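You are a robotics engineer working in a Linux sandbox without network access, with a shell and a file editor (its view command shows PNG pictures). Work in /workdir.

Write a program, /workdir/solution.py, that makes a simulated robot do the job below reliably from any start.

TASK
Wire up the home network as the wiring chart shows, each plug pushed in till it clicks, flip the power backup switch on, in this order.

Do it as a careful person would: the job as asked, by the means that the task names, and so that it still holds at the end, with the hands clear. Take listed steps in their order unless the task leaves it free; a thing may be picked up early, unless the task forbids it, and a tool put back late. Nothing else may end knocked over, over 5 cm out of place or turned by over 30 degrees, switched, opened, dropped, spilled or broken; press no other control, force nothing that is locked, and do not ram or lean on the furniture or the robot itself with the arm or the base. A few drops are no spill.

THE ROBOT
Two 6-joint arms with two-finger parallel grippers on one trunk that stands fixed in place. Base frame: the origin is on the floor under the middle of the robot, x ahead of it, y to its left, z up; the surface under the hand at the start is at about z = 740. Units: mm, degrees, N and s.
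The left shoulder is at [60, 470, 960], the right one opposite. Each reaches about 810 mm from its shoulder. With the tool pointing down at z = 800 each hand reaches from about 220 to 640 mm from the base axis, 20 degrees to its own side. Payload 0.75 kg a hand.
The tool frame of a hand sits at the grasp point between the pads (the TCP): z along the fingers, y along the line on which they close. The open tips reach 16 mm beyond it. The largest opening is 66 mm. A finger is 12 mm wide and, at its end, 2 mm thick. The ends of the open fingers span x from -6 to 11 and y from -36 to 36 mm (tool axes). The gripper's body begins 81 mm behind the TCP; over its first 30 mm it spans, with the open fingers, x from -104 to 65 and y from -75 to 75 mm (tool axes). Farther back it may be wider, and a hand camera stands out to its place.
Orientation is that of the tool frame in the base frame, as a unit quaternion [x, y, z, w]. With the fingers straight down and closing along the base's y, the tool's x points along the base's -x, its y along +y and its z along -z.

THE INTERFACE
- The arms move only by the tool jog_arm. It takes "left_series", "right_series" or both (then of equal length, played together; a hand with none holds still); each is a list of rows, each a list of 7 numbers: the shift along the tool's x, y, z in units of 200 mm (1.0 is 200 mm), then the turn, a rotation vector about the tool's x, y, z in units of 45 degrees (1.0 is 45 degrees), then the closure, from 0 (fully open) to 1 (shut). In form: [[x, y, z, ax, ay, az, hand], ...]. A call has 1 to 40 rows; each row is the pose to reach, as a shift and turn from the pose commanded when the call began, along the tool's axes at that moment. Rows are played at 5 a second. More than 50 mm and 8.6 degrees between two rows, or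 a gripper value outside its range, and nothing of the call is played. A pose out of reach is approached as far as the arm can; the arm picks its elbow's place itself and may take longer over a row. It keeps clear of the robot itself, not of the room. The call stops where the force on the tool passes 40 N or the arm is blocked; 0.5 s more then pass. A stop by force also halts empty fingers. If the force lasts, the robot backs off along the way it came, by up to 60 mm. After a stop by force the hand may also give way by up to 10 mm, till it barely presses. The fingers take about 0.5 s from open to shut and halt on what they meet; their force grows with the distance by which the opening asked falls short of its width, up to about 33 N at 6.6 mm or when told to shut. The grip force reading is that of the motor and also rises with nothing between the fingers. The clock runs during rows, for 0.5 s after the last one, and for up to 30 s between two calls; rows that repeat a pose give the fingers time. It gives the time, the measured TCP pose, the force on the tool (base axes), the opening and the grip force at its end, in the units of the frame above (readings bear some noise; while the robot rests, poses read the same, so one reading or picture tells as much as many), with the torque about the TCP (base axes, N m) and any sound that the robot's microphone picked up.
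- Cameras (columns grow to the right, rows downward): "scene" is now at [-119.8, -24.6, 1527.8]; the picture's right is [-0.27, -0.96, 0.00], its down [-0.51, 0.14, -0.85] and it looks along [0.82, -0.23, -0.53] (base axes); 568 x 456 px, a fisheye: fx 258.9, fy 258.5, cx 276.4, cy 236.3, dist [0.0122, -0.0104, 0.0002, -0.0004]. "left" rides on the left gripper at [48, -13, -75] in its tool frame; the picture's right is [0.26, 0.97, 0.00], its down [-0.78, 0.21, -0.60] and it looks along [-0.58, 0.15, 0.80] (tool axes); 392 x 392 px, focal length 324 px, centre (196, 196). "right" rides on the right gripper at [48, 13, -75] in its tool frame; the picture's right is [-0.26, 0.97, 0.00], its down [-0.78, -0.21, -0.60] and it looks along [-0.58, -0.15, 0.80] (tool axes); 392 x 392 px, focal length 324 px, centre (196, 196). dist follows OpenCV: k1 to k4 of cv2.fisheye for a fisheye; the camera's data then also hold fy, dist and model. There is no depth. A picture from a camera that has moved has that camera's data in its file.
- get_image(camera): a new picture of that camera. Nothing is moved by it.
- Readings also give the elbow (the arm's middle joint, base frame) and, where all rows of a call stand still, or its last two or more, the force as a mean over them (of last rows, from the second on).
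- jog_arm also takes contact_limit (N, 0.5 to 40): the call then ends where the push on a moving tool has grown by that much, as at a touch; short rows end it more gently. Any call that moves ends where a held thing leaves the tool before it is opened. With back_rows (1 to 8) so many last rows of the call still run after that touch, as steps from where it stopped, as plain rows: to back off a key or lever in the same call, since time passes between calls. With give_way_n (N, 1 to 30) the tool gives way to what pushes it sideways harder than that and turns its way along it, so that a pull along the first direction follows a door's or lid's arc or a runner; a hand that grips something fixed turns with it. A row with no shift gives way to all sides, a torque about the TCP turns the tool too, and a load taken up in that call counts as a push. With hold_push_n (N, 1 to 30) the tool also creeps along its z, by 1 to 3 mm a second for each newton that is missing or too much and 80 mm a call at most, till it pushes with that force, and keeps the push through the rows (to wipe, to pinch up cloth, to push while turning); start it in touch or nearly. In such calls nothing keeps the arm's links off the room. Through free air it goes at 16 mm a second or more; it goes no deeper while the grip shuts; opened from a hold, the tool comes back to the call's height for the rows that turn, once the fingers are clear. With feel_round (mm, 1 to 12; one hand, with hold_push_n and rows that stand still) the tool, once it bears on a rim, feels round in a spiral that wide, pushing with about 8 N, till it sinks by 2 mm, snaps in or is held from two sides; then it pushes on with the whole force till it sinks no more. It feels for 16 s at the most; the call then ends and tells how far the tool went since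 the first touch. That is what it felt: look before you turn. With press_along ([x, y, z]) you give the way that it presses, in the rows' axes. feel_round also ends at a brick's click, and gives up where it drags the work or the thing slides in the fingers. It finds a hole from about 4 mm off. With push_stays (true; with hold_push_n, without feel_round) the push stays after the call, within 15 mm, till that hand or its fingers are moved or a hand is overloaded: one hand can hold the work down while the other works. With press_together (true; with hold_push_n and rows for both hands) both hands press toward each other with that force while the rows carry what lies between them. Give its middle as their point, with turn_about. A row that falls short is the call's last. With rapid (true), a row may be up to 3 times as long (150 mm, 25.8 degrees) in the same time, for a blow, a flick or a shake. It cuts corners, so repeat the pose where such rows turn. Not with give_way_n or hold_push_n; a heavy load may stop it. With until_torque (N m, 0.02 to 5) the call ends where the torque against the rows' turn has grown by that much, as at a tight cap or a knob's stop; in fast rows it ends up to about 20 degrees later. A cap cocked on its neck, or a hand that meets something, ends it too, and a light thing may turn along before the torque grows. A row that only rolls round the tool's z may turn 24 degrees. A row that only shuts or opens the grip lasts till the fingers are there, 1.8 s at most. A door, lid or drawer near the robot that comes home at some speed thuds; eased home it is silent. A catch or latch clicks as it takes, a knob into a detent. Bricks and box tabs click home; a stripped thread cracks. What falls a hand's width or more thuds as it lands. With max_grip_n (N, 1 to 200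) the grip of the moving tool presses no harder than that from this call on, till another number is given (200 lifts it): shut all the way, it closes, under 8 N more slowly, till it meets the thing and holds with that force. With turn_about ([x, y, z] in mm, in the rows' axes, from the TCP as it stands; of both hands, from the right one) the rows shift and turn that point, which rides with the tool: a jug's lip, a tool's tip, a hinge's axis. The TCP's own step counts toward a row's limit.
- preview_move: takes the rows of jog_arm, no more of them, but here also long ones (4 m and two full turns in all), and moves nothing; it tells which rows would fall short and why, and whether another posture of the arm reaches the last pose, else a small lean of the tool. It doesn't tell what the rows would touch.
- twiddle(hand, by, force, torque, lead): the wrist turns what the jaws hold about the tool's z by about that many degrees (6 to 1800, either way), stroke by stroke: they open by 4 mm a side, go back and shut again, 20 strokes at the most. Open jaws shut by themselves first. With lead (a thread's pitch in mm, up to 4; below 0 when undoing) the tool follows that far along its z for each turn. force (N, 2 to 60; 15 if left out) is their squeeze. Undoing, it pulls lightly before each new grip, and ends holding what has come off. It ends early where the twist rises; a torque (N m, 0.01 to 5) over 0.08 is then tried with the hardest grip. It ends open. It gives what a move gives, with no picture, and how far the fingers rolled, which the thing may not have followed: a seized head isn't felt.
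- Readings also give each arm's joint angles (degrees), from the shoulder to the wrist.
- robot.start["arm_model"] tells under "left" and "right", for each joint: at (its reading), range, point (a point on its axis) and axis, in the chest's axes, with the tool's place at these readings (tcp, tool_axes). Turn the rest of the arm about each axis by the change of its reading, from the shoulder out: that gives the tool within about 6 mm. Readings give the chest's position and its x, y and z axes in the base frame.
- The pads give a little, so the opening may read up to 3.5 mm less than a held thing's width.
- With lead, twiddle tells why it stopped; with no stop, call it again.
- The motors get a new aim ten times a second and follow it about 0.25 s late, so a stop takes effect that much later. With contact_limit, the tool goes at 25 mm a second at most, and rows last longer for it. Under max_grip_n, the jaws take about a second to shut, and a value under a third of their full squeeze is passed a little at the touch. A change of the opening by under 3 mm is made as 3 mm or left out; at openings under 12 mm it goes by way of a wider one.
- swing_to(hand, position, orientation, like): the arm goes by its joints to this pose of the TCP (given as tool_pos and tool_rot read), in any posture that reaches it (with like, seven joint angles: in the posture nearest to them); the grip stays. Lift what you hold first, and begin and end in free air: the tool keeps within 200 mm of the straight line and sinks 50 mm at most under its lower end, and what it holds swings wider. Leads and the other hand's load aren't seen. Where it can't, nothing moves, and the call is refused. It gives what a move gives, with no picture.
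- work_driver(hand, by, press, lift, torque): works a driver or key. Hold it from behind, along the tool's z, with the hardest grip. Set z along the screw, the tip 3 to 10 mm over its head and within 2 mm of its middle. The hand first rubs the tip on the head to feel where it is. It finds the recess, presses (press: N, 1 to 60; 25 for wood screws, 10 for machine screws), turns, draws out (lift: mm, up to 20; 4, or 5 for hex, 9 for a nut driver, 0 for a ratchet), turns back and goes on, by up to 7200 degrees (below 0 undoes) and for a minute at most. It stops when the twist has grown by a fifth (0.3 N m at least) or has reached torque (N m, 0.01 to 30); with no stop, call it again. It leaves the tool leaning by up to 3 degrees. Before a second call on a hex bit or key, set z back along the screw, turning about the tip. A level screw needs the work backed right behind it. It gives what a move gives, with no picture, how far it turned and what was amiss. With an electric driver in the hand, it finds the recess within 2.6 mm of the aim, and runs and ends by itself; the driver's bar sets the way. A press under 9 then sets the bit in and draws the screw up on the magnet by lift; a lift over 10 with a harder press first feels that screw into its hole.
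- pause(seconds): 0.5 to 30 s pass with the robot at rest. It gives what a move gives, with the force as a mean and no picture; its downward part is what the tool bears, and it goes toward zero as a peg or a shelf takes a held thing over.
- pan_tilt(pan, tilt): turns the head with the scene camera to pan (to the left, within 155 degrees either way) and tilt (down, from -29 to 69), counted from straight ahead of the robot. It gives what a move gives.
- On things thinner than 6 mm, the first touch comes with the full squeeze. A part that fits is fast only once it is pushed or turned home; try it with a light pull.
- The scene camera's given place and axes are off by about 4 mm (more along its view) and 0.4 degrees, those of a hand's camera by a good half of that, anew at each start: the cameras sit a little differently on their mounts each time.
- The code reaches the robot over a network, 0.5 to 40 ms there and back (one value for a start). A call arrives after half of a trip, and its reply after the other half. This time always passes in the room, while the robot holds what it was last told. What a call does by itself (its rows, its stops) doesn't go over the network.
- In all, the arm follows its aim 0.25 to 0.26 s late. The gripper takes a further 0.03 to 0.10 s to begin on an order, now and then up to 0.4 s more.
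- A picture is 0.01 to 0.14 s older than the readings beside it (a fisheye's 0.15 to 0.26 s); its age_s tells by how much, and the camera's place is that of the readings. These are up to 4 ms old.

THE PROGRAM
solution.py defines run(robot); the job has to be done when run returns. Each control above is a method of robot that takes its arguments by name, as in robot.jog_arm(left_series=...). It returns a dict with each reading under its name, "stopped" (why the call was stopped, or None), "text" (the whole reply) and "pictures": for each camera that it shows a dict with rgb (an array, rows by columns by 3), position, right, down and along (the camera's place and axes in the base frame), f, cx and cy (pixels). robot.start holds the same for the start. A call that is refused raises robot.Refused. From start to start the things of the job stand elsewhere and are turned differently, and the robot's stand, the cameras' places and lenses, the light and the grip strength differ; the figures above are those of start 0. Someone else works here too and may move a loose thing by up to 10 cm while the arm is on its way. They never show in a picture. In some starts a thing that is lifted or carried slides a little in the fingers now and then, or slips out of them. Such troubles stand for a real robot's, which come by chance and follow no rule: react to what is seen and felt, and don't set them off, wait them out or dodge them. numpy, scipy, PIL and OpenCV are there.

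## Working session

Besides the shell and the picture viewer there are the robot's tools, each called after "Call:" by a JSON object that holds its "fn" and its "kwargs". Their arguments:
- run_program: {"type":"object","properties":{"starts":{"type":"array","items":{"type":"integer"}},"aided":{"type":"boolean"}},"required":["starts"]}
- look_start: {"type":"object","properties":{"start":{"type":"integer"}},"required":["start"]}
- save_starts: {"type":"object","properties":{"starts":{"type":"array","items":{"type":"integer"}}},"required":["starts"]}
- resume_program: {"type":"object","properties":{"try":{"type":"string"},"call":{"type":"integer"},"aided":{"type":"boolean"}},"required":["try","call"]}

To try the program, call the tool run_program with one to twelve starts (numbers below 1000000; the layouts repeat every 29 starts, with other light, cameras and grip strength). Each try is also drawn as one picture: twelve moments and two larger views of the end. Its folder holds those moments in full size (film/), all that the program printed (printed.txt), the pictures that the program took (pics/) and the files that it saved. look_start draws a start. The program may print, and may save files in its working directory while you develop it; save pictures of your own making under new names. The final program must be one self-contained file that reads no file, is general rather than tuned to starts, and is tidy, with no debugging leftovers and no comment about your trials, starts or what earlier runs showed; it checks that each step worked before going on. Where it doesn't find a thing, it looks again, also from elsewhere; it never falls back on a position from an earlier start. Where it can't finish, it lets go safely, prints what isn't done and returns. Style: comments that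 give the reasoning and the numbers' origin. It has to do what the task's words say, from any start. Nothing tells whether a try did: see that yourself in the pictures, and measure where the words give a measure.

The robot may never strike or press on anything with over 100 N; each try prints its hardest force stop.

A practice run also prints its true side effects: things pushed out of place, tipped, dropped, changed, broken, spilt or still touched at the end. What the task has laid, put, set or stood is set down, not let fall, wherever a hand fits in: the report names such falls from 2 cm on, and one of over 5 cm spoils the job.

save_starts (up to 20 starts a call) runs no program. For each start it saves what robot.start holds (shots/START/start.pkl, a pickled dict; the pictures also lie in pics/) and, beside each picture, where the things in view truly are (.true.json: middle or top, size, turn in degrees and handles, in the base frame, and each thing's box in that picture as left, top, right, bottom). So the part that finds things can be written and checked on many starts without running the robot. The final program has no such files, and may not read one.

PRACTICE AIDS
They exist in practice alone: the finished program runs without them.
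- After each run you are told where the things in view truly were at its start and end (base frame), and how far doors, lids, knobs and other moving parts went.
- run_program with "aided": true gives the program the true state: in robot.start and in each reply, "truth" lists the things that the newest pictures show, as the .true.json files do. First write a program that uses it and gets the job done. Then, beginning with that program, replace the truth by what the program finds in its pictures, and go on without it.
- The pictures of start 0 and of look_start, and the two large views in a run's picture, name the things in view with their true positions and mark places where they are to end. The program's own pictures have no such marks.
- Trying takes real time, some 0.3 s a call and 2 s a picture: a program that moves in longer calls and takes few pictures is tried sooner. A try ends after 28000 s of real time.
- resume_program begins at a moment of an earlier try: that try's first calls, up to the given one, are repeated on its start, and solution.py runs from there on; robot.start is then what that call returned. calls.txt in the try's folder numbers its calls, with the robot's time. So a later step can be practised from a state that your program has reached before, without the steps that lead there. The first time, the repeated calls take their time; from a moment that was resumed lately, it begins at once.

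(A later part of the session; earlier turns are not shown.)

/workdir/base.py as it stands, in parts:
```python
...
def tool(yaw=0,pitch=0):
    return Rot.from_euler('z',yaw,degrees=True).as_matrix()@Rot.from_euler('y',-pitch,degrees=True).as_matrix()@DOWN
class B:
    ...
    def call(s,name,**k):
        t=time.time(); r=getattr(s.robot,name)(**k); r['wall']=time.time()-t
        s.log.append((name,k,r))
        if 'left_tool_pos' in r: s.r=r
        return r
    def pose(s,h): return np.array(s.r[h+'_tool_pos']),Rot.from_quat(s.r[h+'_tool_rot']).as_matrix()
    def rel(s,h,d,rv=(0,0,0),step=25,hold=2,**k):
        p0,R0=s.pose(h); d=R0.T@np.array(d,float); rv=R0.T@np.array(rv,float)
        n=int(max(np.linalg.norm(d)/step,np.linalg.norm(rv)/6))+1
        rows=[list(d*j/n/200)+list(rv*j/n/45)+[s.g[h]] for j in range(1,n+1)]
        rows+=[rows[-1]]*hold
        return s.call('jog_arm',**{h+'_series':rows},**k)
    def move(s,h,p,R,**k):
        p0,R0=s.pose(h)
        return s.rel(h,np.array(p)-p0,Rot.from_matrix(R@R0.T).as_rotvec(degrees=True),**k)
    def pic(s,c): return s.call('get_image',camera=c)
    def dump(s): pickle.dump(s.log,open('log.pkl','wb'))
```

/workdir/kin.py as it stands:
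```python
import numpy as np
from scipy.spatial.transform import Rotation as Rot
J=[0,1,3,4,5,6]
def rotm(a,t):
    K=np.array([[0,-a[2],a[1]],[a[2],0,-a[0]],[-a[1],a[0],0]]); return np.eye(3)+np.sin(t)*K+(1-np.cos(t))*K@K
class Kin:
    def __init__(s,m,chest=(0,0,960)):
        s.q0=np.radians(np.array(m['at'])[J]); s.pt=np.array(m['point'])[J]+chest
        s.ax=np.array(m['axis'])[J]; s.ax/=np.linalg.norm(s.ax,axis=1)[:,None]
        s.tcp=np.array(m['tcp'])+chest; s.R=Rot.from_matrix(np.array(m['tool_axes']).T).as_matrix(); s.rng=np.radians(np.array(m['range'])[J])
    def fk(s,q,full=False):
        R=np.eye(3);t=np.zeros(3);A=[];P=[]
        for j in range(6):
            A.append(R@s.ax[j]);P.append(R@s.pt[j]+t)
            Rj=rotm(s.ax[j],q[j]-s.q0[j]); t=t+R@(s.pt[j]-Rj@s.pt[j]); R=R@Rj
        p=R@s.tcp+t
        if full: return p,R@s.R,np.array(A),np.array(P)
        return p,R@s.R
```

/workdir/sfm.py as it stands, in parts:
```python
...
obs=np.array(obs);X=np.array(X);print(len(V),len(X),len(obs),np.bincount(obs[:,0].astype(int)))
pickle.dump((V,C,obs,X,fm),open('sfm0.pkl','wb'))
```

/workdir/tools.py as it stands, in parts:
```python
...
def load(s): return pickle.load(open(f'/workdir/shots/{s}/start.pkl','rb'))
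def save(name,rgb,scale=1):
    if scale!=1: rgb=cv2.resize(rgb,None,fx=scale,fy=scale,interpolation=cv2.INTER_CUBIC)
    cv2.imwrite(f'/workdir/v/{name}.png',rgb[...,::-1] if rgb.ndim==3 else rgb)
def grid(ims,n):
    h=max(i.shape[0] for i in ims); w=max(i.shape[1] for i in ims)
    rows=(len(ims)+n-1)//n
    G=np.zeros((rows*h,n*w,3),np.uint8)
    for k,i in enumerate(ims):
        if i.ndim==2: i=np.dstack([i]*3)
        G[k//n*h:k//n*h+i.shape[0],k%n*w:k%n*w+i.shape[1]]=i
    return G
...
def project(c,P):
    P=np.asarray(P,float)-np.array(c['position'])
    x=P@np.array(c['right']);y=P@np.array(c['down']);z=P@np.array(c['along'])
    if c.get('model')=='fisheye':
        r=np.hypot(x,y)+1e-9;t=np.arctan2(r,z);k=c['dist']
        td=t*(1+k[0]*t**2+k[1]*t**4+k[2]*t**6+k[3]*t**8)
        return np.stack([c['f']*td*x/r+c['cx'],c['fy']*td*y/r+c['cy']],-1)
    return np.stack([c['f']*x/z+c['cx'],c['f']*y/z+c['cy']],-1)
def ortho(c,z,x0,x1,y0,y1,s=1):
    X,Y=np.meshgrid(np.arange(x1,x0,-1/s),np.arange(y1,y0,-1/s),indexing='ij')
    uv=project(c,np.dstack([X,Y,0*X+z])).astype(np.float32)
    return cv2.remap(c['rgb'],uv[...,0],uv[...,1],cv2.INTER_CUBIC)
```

```bash
cd /workdir; cat > ba.py <<'E'
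from tools import *
from kin import *
import scipy.sparse as sp, scipy.sparse.linalg as sl
np.set_printoptions(precision=2,suppress=True,linewidth=160)
V,C,obs,X,fm=pickle.load(open('sfm0.pkl','rb'))
print(V[0][1].keys(),V[0][1]['text'])
P0=np.array([c[0] for c in C]);R0=np.array([c[1] for c in C]);P=P0.copy();R=R0.copy()
ci=obs[:,0].astype(int);pi=obs[:,1].astype(int);uv=obs[:,2:];n=len(P);m=len(X);f=324.2
def skew(v):
    z=0*v[:,0];return np.stack([np.stack([z,-v[:,2],v[:,1]],-1),np.stack([v[:,2],z,-v[:,0]],-1),np.stack([-v[:,1],v[:,0],z],-1)],1)
for it in range(40):
    D=X[pi]-P[ci];Q=np.einsum('nij,ni->nj',R[ci],D)
    e=f*Q[:,:2]/Q[:,2:]+195.5-uv
    s=max(.5,20*.7**it);w=1/np.sqrt(1+(e**2).sum(1)/s**2)/.5
    Jq=np.zeros((len(e),2,3));Jq[:,0,0]=Jq[:,1,1]=f/Q[:,2];Jq[:,:,2]=-f*Q[:,:2]/Q[:,2:]**2
    JX=Jq@R[ci].transpose(0,2,1);Jc=np.concatenate([-JX,JX@skew(D),JX],2)*w[:,None,None]
    cols=np.c_[ci[:,None]*6+np.arange(6),6*n+pi[:,None]*3+np.arange(3)]
    Jm=sp.csr_matrix((Jc.ravel(),(np.repeat(np.arange(2*len(e)),9),np.repeat(cols,2,0).ravel())),(2*len(e),6*n+3*m))
    pw=np.r_[np.tile([1/4]*3+[1/np.radians(4)]*3,n),np.full(3*m,1e-2)]
    pe=np.r_[np.c_[P-P0,Rot.from_matrix(R@R0.transpose(0,2,1)).as_rotvec()].ravel(),np.zeros(3*m)]
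    d=-sl.spsolve((Jm.T@Jm+sp.diags(pw**2)).tocsc(),Jm.T@(e*w[:,None]).ravel()+pw**2*pe)
    dc=d[:6*n].reshape(n,6);P+=dc[:,:3];R=Rot.from_rotvec(dc[:,3:]).as_matrix()@R;X+=d[6*n:].reshape(m,3)
print(np.median(np.linalg.norm(e,axis=1)))
for i in range(n): print(i,V[i][0],(ci==i).sum(),P0[i],P[i]-P0[i],Rot.from_matrix(R[i]@R0[i].T).as_rotvec(degrees=True))
good=np.bincount(pi,np.linalg.norm(e,axis=1))/np.bincount(pi)<.6
Xg=X[good&(np.bincount(pi)>=3)]
im=np.zeros((1000,1700,3),np.uint8)
for x,y,z in Xg:
    cv2.circle(im,(int((450-y)*2),int(1000-(x-480)*2.5)),1,(255,255,0)); cv2.circle(im,(int((450-y)*2),int(400-(z-730)*2.5)),1,(0,255,255))
save('a',im)
pickle.dump((V,P,R,Xg,fm,np.bincount(ci,minlength=n)),open('sfm1.pkl','wb'))
E
time python3 ba.py
```

```text
dict_keys(['stopped', 'text', 'taken', 'truth', 'pictures', 'wall']) taken
0.1546861950629123
0 left 20 [409.1 386.5 837.7] [-3.2   1.12 -2.8 ] [-0.73  0.17 -3.72]
1 left 28 [406.1 338.3 828.4] [-1.95 -0.84  2.3 ] [-1.55  2.2  -2.21]
2 left 46 [408.4 278.8 828.4] [-2.2  -3.19 -0.5 ] [-0.83  0.63 -1.06]
3 left 89 [409.1 218.8 828.6] [-2.25 -0.51 -0.43] [-1.01  0.77 -1.57]
4 left 85 [408.4 157.1 826.9] [-2.7   1.16  0.42] [-1.09  1.04 -1.96]
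5 left 67 [408.1  97.7 828.1] [-3.51  1.93  0.95] [-1.26  1.27 -2.29]
6 left 79 [407.2  35.9 827. ] [-4.87  2.6   2.1 ] [-1.28  1.58 -2.6 ]
7 left 104 [408.  -23.7 830.2] [-4.61  2.98  1.93] [-1.31  1.62 -3.01]
8 left 101 [424.4 -23.7 868.5] [ 2.55 -5.37 22.81] [-5.26 -1.22 -3.15]
9 left 52 [433.  -11.8 880.3] [-0.92 -1.32  9.08] [-3.6  -0.22 -3.49]
10 left 18 [470.5  98.5 943.4] [-0.18  3.75  2.67] [-8.08 -0.69  1.24]
11 left 49 [472.1 156.1 957.9] [0.82 4.95 2.52] [-4.7  -0.09 -2.45]
12 left 90 [473.6 217.5 955.7] [ 1.32 12.66  2.85] [-5.71  0.13 -4.22]
13 left 59 [472.8 276.6 955.6] [ 2.93 11.84  0.02] [-4.92 -0.49 -3.85]
14 left 31 [472.8 338.3 954.2] [-9.13 -5.34 14.29] [-28.74  -2.88 -18.49]
15 left 30 [471.2 386.5 954.6] [  2.35 -11.08  -1.41] [-25.23  -3.04 -16.83]
16 left 12 [347.  391.4 902.1] [ 1.69 -2.19 -3.19] [-1.4  -2.11 -2.08]
17 left 79 [342.7 278.2 905. ] [ 0.51 -5.37 -4.16] [-1.57 -0.91 -1.32]
18 left 77 [345.7 158.1 899.4] [-2.13 -0.05 -1.17] [-1.97  0.43 -2.17]
19 left 88 [345.5  37.8 895.1] [-3.64  2.32  1.1 ] [-1.99  1.26 -2.84]
20 left 19 [468.7 250.4 856.3] [  7.06 -18.91   6.59] [2.57 5.62 7.11]
21 left 0 [512.6 332.2 859. ] [0. 0. 0.] [0. 0. 0.]
22 left 0 [559.9 278.7 859.9] [0. 0. 0.] [0. 0. 0.]
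23 left 26 [413.3 124.7 864.7] [-1.35  2.19  1.7 ] [-3.27  0.09 -2.45]
24 left 12 [425.5 216.  832.1] [-0.78 -0.4  -3.26] [-0.97 -5.7  -2.85]
25 left 0 [490.3 183.4 852. ] [0. 0. 0.] [0. 0. 0.]
26 right 25 [ 405.8 -311.1  830.1] [-3.21 -2.11 -4.9 ] [ 1.41  1.35 -1.26]
27 right 38 [ 408.2 -245.4  830.4] [ 4.7   0.87 13.73] [ 3.51  9.   -2.85]
28 right 32 [ 407.8 -189.4  829.5] [-2.44 -7.12  4.54] [ 8.81  3.86 -0.33]
29 right 104 [ 408.3 -129.   829. ] [-0.69 -1.08 -3.55] [ 3.39  1.13 -2.15]
30 right 126 [407.  -66.7 827.4] [-0.15 -0.48 -3.35] [ 3.22  1.15 -2.07]
31 right 124 [408.4  -7.9 831.1] [ 1.99 -0.38 -4.34] [ 3.27  0.97 -1.85]
32 right 94 [407.2  52.2 831.5] [ 2.94 -0.3  -4.1 ] [ 3.22  0.9  -1.37]
33 right 91 [407.1  52.2 831.1] [ 2.34 -0.21 -3.56] [ 3.18  1.   -1.4 ]
34 right 74 [406.4  52.7 831.5] [ 3.05 -0.71 -3.96] [ 3.14  0.87 -1.46]
35 right 58 [405.1  51.7 830.7] [ 2.81 -0.28 -3.7 ] [ 3.3   0.88 -1.48]
36 right 57 [416.9  33.5 851.2] [ 3.44  0.28 -3.41] [ 3.25  0.67 -1.87]
37 right 71 [456.5 -44.  924.6] [3.05 0.11 0.  ] [ 3.7  -0.26 -1.99]
38 right 44 [ 469.9 -131.1  953.9] [-8.3 -4.2 -7.9] [ 2.62 -2.67 -0.14]
39 right 70 [ 473.3 -186.   957.7] [ -6.02  18.92 -13.7 ] [-1.03 -4.29 -5.73]
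40 right 67 [ 471.4 -247.8  957.4] [ 9.   -3.02 11.11] [7.68 5.69 0.17]
41 right 32 [ 472.6 -307.6  956.2] [11.76 -0.46  6.33] [ -4.92   5.21 -12.62]
42 right 25 [ 347.1 -309.9  901.9] [-0.26  1.52 -0.01] [ 0.89  0.63 -1.77]
43 right 80 [ 341.6 -188.8  904.9] [ 1.59  0.25 -6.6 ] [ 3.47  0.21 -2.41]
44 right 124 [344.3 -68.6 898.4] [ 0.43  0.94 -3.55] [ 3.08  0.96 -2.35]
45 right 157 [347.2  54.  897.2] [ 3.09  0.6  -4.89] [ 3.02  0.87 -1.76]
46 right 20 [ 353.2 -111.2  872.7] [-0.22 -0.92 -0.35] [ 3.1   1.16 -3.19]
47 right 15 [ 365.4 -199.6  836.3] [ 0.02  0.92 -3.37] [ 0.65 -0.43 -4.61]
48 right 3 [ 430.2 -167.3  859.5] [-1.3  -2.09 -3.47] [1.52 2.53 0.8 ]
49 right 10 [ 468.7 -215.7  860.7] [-2.15  1.48 -7.19] [ 3.93 -3.61 -4.24]
50 right 6 [ 456.3 -303.6  886.4] [ 0.4  -0.02  1.02] [ 1.   -0.27 -3.93]
51 right 3 [ 529.  -290.5  881. ] [1.29 2.11 3.46] [ 6.73  2.96 -7.21]
52 right 66 [456.6 -75.8 937. ] [ 3.13  1.95 -6.11] [ 2.67  0.46 -2.25]
53 right 9 [486.1 -99.5 860.6] [3.54 0.21 3.39] [ 1.46  0.49 -2.97]
54 right 0 [519.  -95.  920.5] [0. 0. 0.] [0. 0. 0.]
55 left 82 [ 363.2  139.2 1020.8] [-2.95  1.7   3.02] [-0.75  1.93 -2.85]
56 left 65 [424.  263.4 846.5] [-1.77 -3.09  0.01] [-1.19 -0.31 -1.13]
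57 left 78 [420.4 188.3 843.6] [-1.29  0.22 -0.33] [-1.48  0.17 -1.89]
58 left 81 [421.5 108.8 843.5] [-3.2   1.86  0.88] [-1.73  0.71 -2.4 ]
59 left 52 [421.1  29.1 842.8] [-4.39  2.41  2.23] [-1.7   1.22 -2.79]
60 right 24 [ 419.2 -288.3  844. ] [ 2.07  1.06 -1.77] [ 0.86  1.87 -2.07]
61 right 47 [ 419.1 -209.   845.2] [ 1.08 -3.26 -3.26] [ 5.25  0.93 -1.57]
62 right 89 [ 419.3 -128.6  846. ] [-0.25 -0.57 -3.12] [ 3.33  0.74 -2.31]
63 right 84 [421.6 -49.6 845.8] [ 1.08  0.01 -3.68] [ 3.2   0.76 -2.18]
real	0m12.872s
user	0m12.235s
sys	0m0.798s
```

View /workdir/v/a.png

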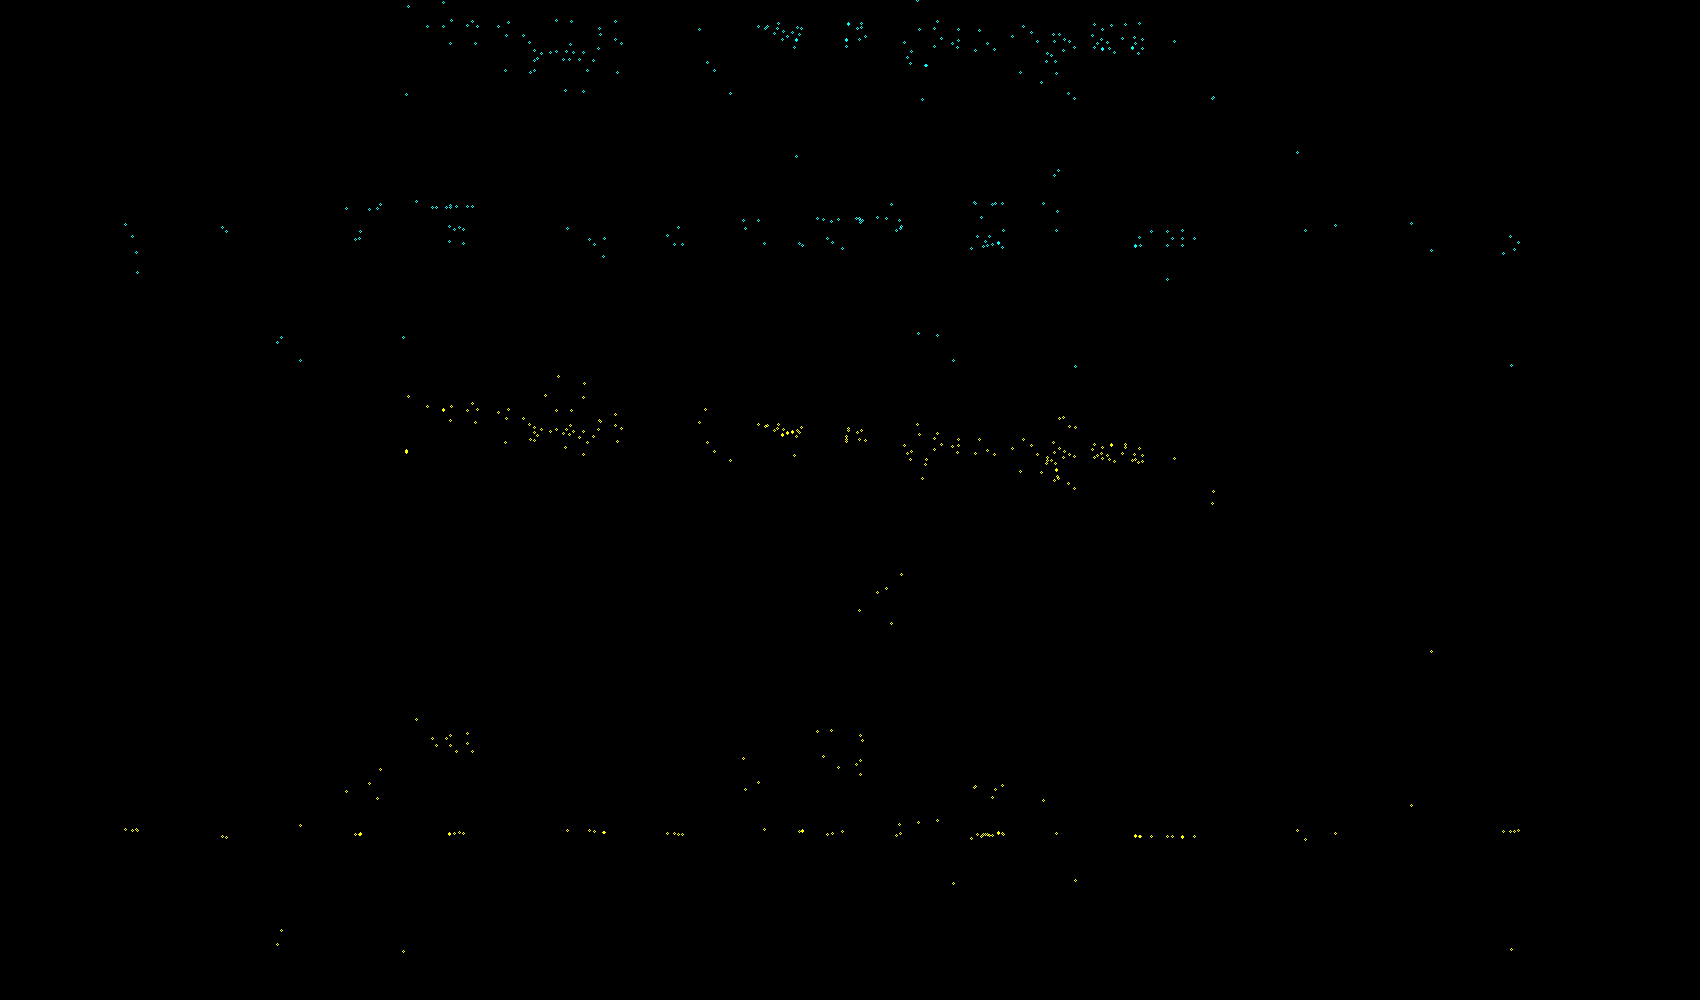

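```bash
cd /workdir; cat > mos.py <<'E'
from tools import *
V,P,R,Xg,fm,cnt=pickle.load(open('sfm1.pkl','rb'))
def cam(i): return dict(position=P[i],right=R[i][:,0],down=R[i][:,1],along=R[i][:,2],f=324.2,cx=195.5,cy=195.5)
def mosaic(ids,pts):
    S=[]
    for i in ids:
        uv=project(cam(i),pts).astype(np.float32);h=V[i][0]
        im=cv2.remap(V[i][1]['pictures'][h]['rgb'],uv[...,0],uv[...,1],cv2.INTER_CUBIC).astype(np.float32)
        ok=cv2.remap(1-fm[h],uv[...,0],uv[...,1],cv2.INTER_NEAREST)>0
        ok&=(pts-P[i])@R[i][:,2]>0
        w=ok*np.exp(-((uv-196)**2).sum(-1)/60**2/2)**3+1e-30
        S.append((im,w))
    return (sum(a*w[...,None] for a,w in S)/sum(w for a,w in S)[...,None]).clip(0,255).astype(np.uint8)
s=4.5
Z,Y=np.meshgrid(np.arange(860,730,-1/s),np.arange(420,-340,-1/s),indexing='ij')
im=mosaic([0,1,2,3,4,5,6,7,26,29,30,31,32,56,57,58,59,60,62,63,61,43,42],np.dstack([0*Y+547,Y,Z]))
im=(255*(im/255)**.7).astype(np.uint8)
for y in range(420,-340,-20):
    u=int((420-y)*s);cv2.line(im,(u,0),(u,12),(0,255,0));cv2.putText(im,str(y),(u-12,25),0,.4,(0,255,0));cv2.line(im,(u,560),(u,585),(0,255,0))
for z in range(740,860,10):
    for u in(0,1710):
        v=int((860-z)*s);cv2.line(im,(u,v),(u+12,v),(0,255,0));cv2.putText(im,str(z),(u+14,v+4),0,.4,(0,255,0))
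save('a',np.vstack([im[:,:1710],im[:,1710:3420]]))
E
python3 mos.py
```

```text
(no output)
```

View /workdir/v/a.png

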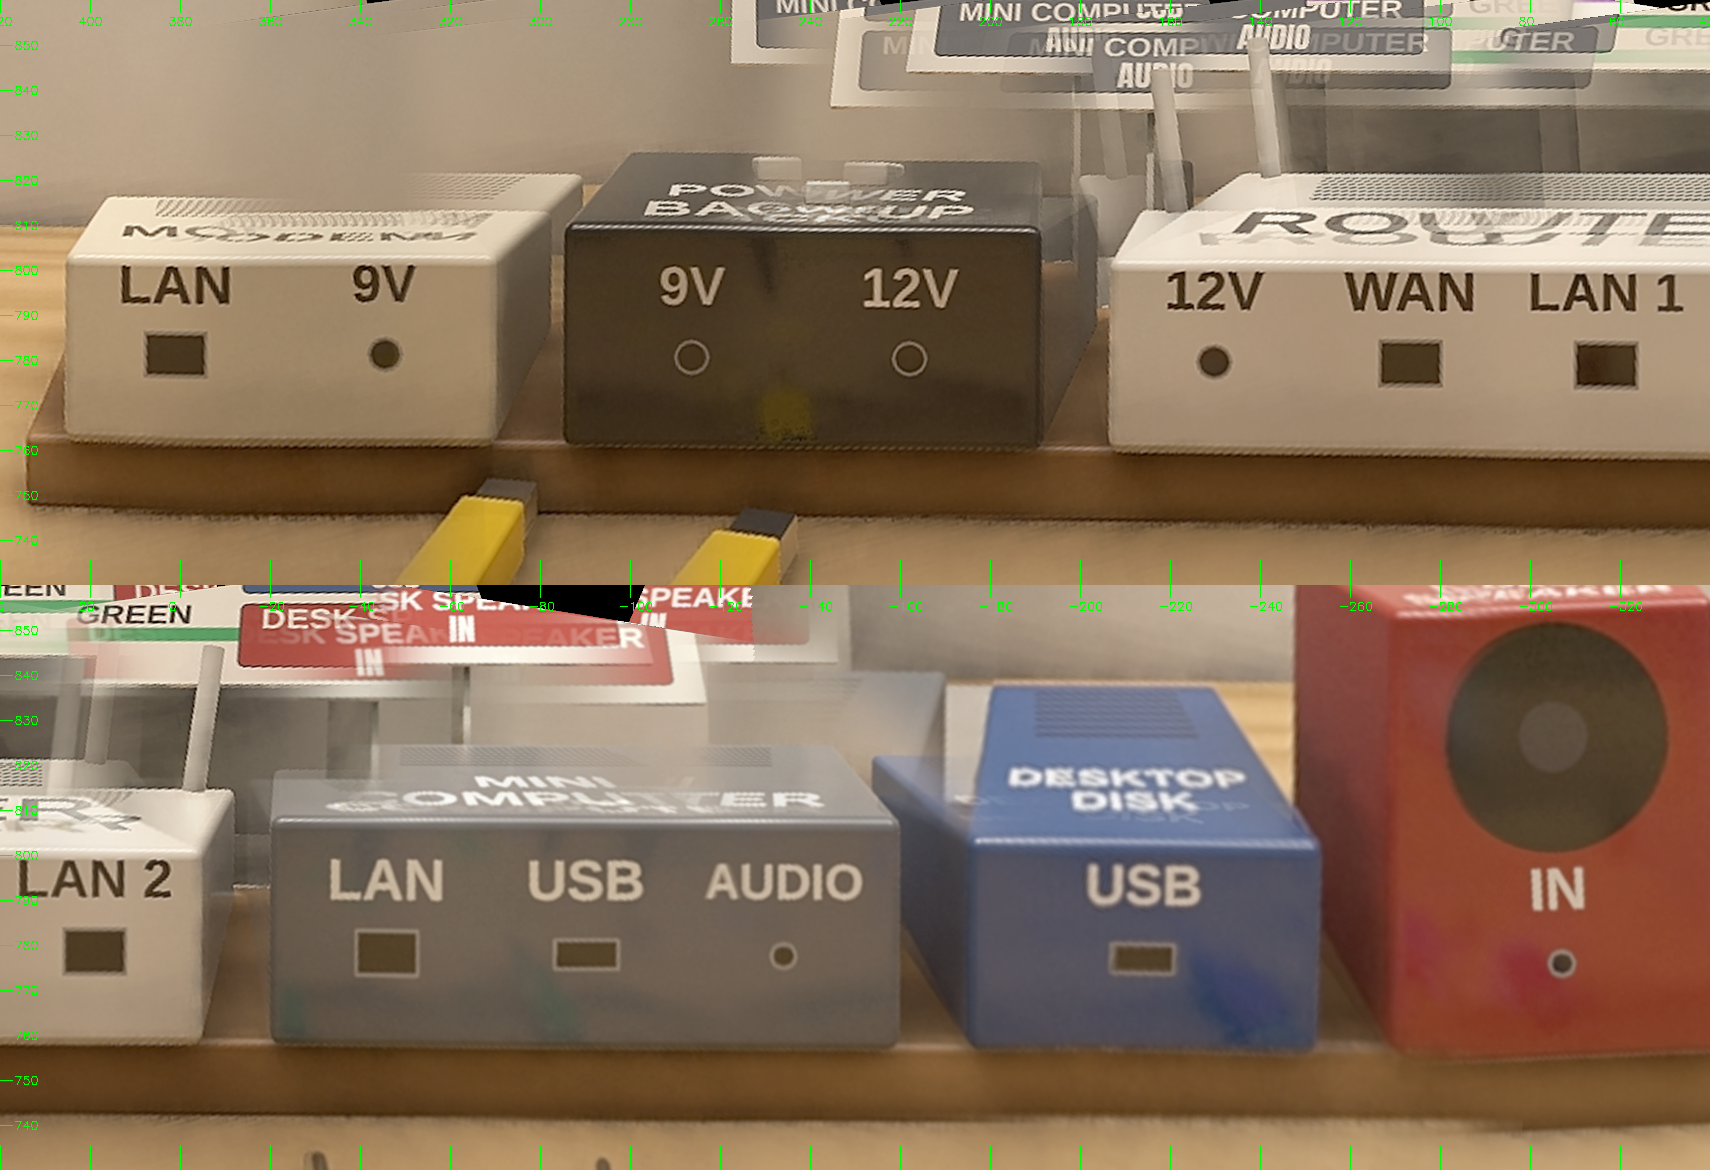

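```bash
cd /workdir; cat > exp.py <<'E'
def run(robot):
    b=B(robot)
    b.move('left',[300,420,1050],tool()); b.move('right',[300,-420,1050],tool())
    b.call('pan_tilt',pan=0,tilt=48)
    for h,c,yaw,p,sy in(('left',(456,146),6,35,266),('left',(515,254),-12,15,381),('right',(398,-131),-7,35,-46),('right',(505,-246),-21,20,-214),('right',(506,-90),0,45,-134)):
        R=tool(yaw,p); u=np.array([np.cos(np.radians(yaw)),np.sin(np.radians(yaw)),0])
        g=np.array([c[0],c[1],746.])-R[:,2]*10-u*2
        b.g[h]=0.5
        b.move(h,g+[-30,0,120],R); b.move(h,g+[0,0,30],R); b.move(h,g+[0,0,25],R); b.pic(h)
        r=b.rel(h,[0,0,-40],step=3,contact_limit=5); print(r['stopped'],b.pose(h)[0]-g); b.pic(h)
        b.g[h]=1; r=b.rel(h,[0,0,1],hold=4); print(r[h+'_grip_width'],r[h+'_grip_force']); b.pic(h)
        b.rel(h,[-30,0,45]); b.pic(h)
        b.move(h,[490,sy,790],tool(0,p),step=15); b.pic(h)
        r=b.rel(h,[40,0,0],step=3,contact_limit=5); print(r['stopped'],b.pose(h)[0]); b.pic(h); b.pic('scene')
        b.rel(h,[-70,0,0]); b.rel(h,[0,0,-50],step=3,contact_limit=5); b.g[h]=.5; b.rel(h,[0,0,0]); b.rel(h,[0,0,100])
        b.move(h,[300,420*(1 if h=='left' else -1),1000],tool()); b.pic('scene')
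    b.dump()
E
cat base.py exp.py > solution.py
```

```text
(no output)
```

Call:
{"fn": "run_program", "kwargs": {"starts": [0], "aided": true}}

```text
start 0: the program ran to its end; ended at 150 s after 108 calls; force stops 0; side effects: none; picture: runs/005_start0/film.png
truly, at the start (base frame, mm): yellow network lead middle [392.0, 312.0, 743.0]; yellow network plug middle [526.0, 315.0, 746.0], turned -99.0 degrees; yellow network plug middle [515.0, 254.0, 746.0], turned -102.0 degrees; orange power lead middle [365.0, 107.0, 743.0]; orange power plug middle [456.0, 146.0, 746.0], turned -84.0 degrees; orange power plug middle [462.0, 85.0, 746.0], turned -84.0 degrees; black power lead middle [297.0, 338.0, 745.0]; black power plug middle [392.0, 361.0, 746.0], turned -91.0 degrees; black power plug middle [387.0, 338.0, 750.0], turned -71.0 degrees; blue network lead middle [290.0, -149.0, 743.0]; blue network plug middle [398.0, -131.0, 746.0], turned -97.0 degrees; blue network plug middle [391.0, -192.0, 746.0], turned -97.0 degrees; purple usb lead middle [396.0, -240.0, 743.0]; purple usb plug middle [505.0, -246.0, 745.0], turned -111.0 degrees; green audio lead middle [390.0, -56.0, 743.0]; green audio plug middle [507.0, -28.0, 745.0], turned -91.0 degrees
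truly, at the end (base frame, mm): yellow network lead middle [371.0, 330.0, 745.0]; yellow network plug middle [524.0, 315.0, 746.0], turned -99.0 degrees; yellow network plug middle [443.0, 389.0, 748.0], turned -56.0 degrees; orange power lead middle [347.0, 205.0, 743.0]; black power lead middle [312.0, 348.0, 744.0]; blue network lead middle [338.0, -82.0, 744.0]; purple usb lead middle [368.0, -260.0, 743.0]; green audio lead middle [368.0, -69.0, 743.0]; memory module middle [400.0, -615.0, 769.0], turned -90.0 degrees; memory module middle [444.0, -615.0, 769.0], turned -90.0 degrees; blue tape gun middle [412.0, 614.0, 769.0], turned 10.0 degrees; network card middle [484.0, -612.0, 778.0], turned -90.0 degrees; graphics card middle [540.0, -614.0, 782.0], turned -90.0 degrees; slotted foam holder middle [518.0, -615.0, 754.0], turned -90.0 degrees; disk drive middle [588.0, -615.0, 786.0], turned -90.0 degrees; disk drive middle [634.0, -615.0, 786.0], turned -90.0 degrees
truly, parts that move: power backup switch turns from -11 (shut) to 11 (open) degrees: -11 at the start, -11 to -11 on the way, -11 at the end
stopped in row 9 (left hand): the force on the tool changed by as much as was asked; the commanded pose now lies on the row's line, as far along as the tool got [0.79 0.01 5.81]
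10.4 33.2
stopped in row 8 (left hand): the force on the tool changed by as much as was asked; the commanded pose now lies on the row's line, as far along as the tool got [503.3 263.  800.8]
stopped in row 12 (left hand): the force on the tool changed by as much as was asked; the commanded pose now lies on the row's line, as far along as the tool got [ 2.99 -1.55  0.34]
13.5 32.5
stopped in row 5 (left hand): the force on the tool changed by as much as was asked; the commanded pose now lies on the row's line, as far along as the tool got [498.5 378.6 797.2]
stopped in row 9 (right hand): the force on the tool changed by as much as was asked; the commanded pose now lies on the row's line, as far along as the tool got [1.78 2.46 8.41]
13.3 32.7
stopped in row 12 (right hand): the force on the tool changed by as much as was asked; the commanded pose now lies on the row's line, as far along as the tool got [512.5 -40.7 801.8]
stopped in row 10 (right hand): the force on the tool changed by as much as was asked; the commanded pose now lies on the row's line, as far along as the tool got [1.86 1.76 3.7 ]
15.0 33.1
stopped in row 14 (right hand): the force on the tool changed by as much as was asked; the commanded pose now lies on the row's line, as far along as the tool got [ 518.9 -212.   802.8]
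stopped in row 8 (right hand): the force on the tool changed by as much as was asked; the commanded pose now lies on the row's line, as far along as the tool got [ 1.27 -0.1   9.43]
9.3 32.9
stopped in row 7 (right hand): the force on the tool changed by as much as was asked; the commanded pose now lies on the row's line, as far along as the tool got [ 504.9 -131.2  799.7]
```

```bash
cd /workdir; python3 -c "
from tools import *
L=pickle.load(open('runs/005_start0/log.pkl','rb'))
ims=[list(r['pictures'].values())[0]['rgb'][::-1,::-1] for n,k,r in L if n=='get_image' and k['camera']!='scene']
save('a',grid(ims,6),.8)
save('b',grid([ortho(r['pictures']['scene'],745,150,700,-450,550,0.7) for n,k,r in L if n=='get_image' and k['camera']=='scene'][1::2],2))
"
```

```text
(no output)
```

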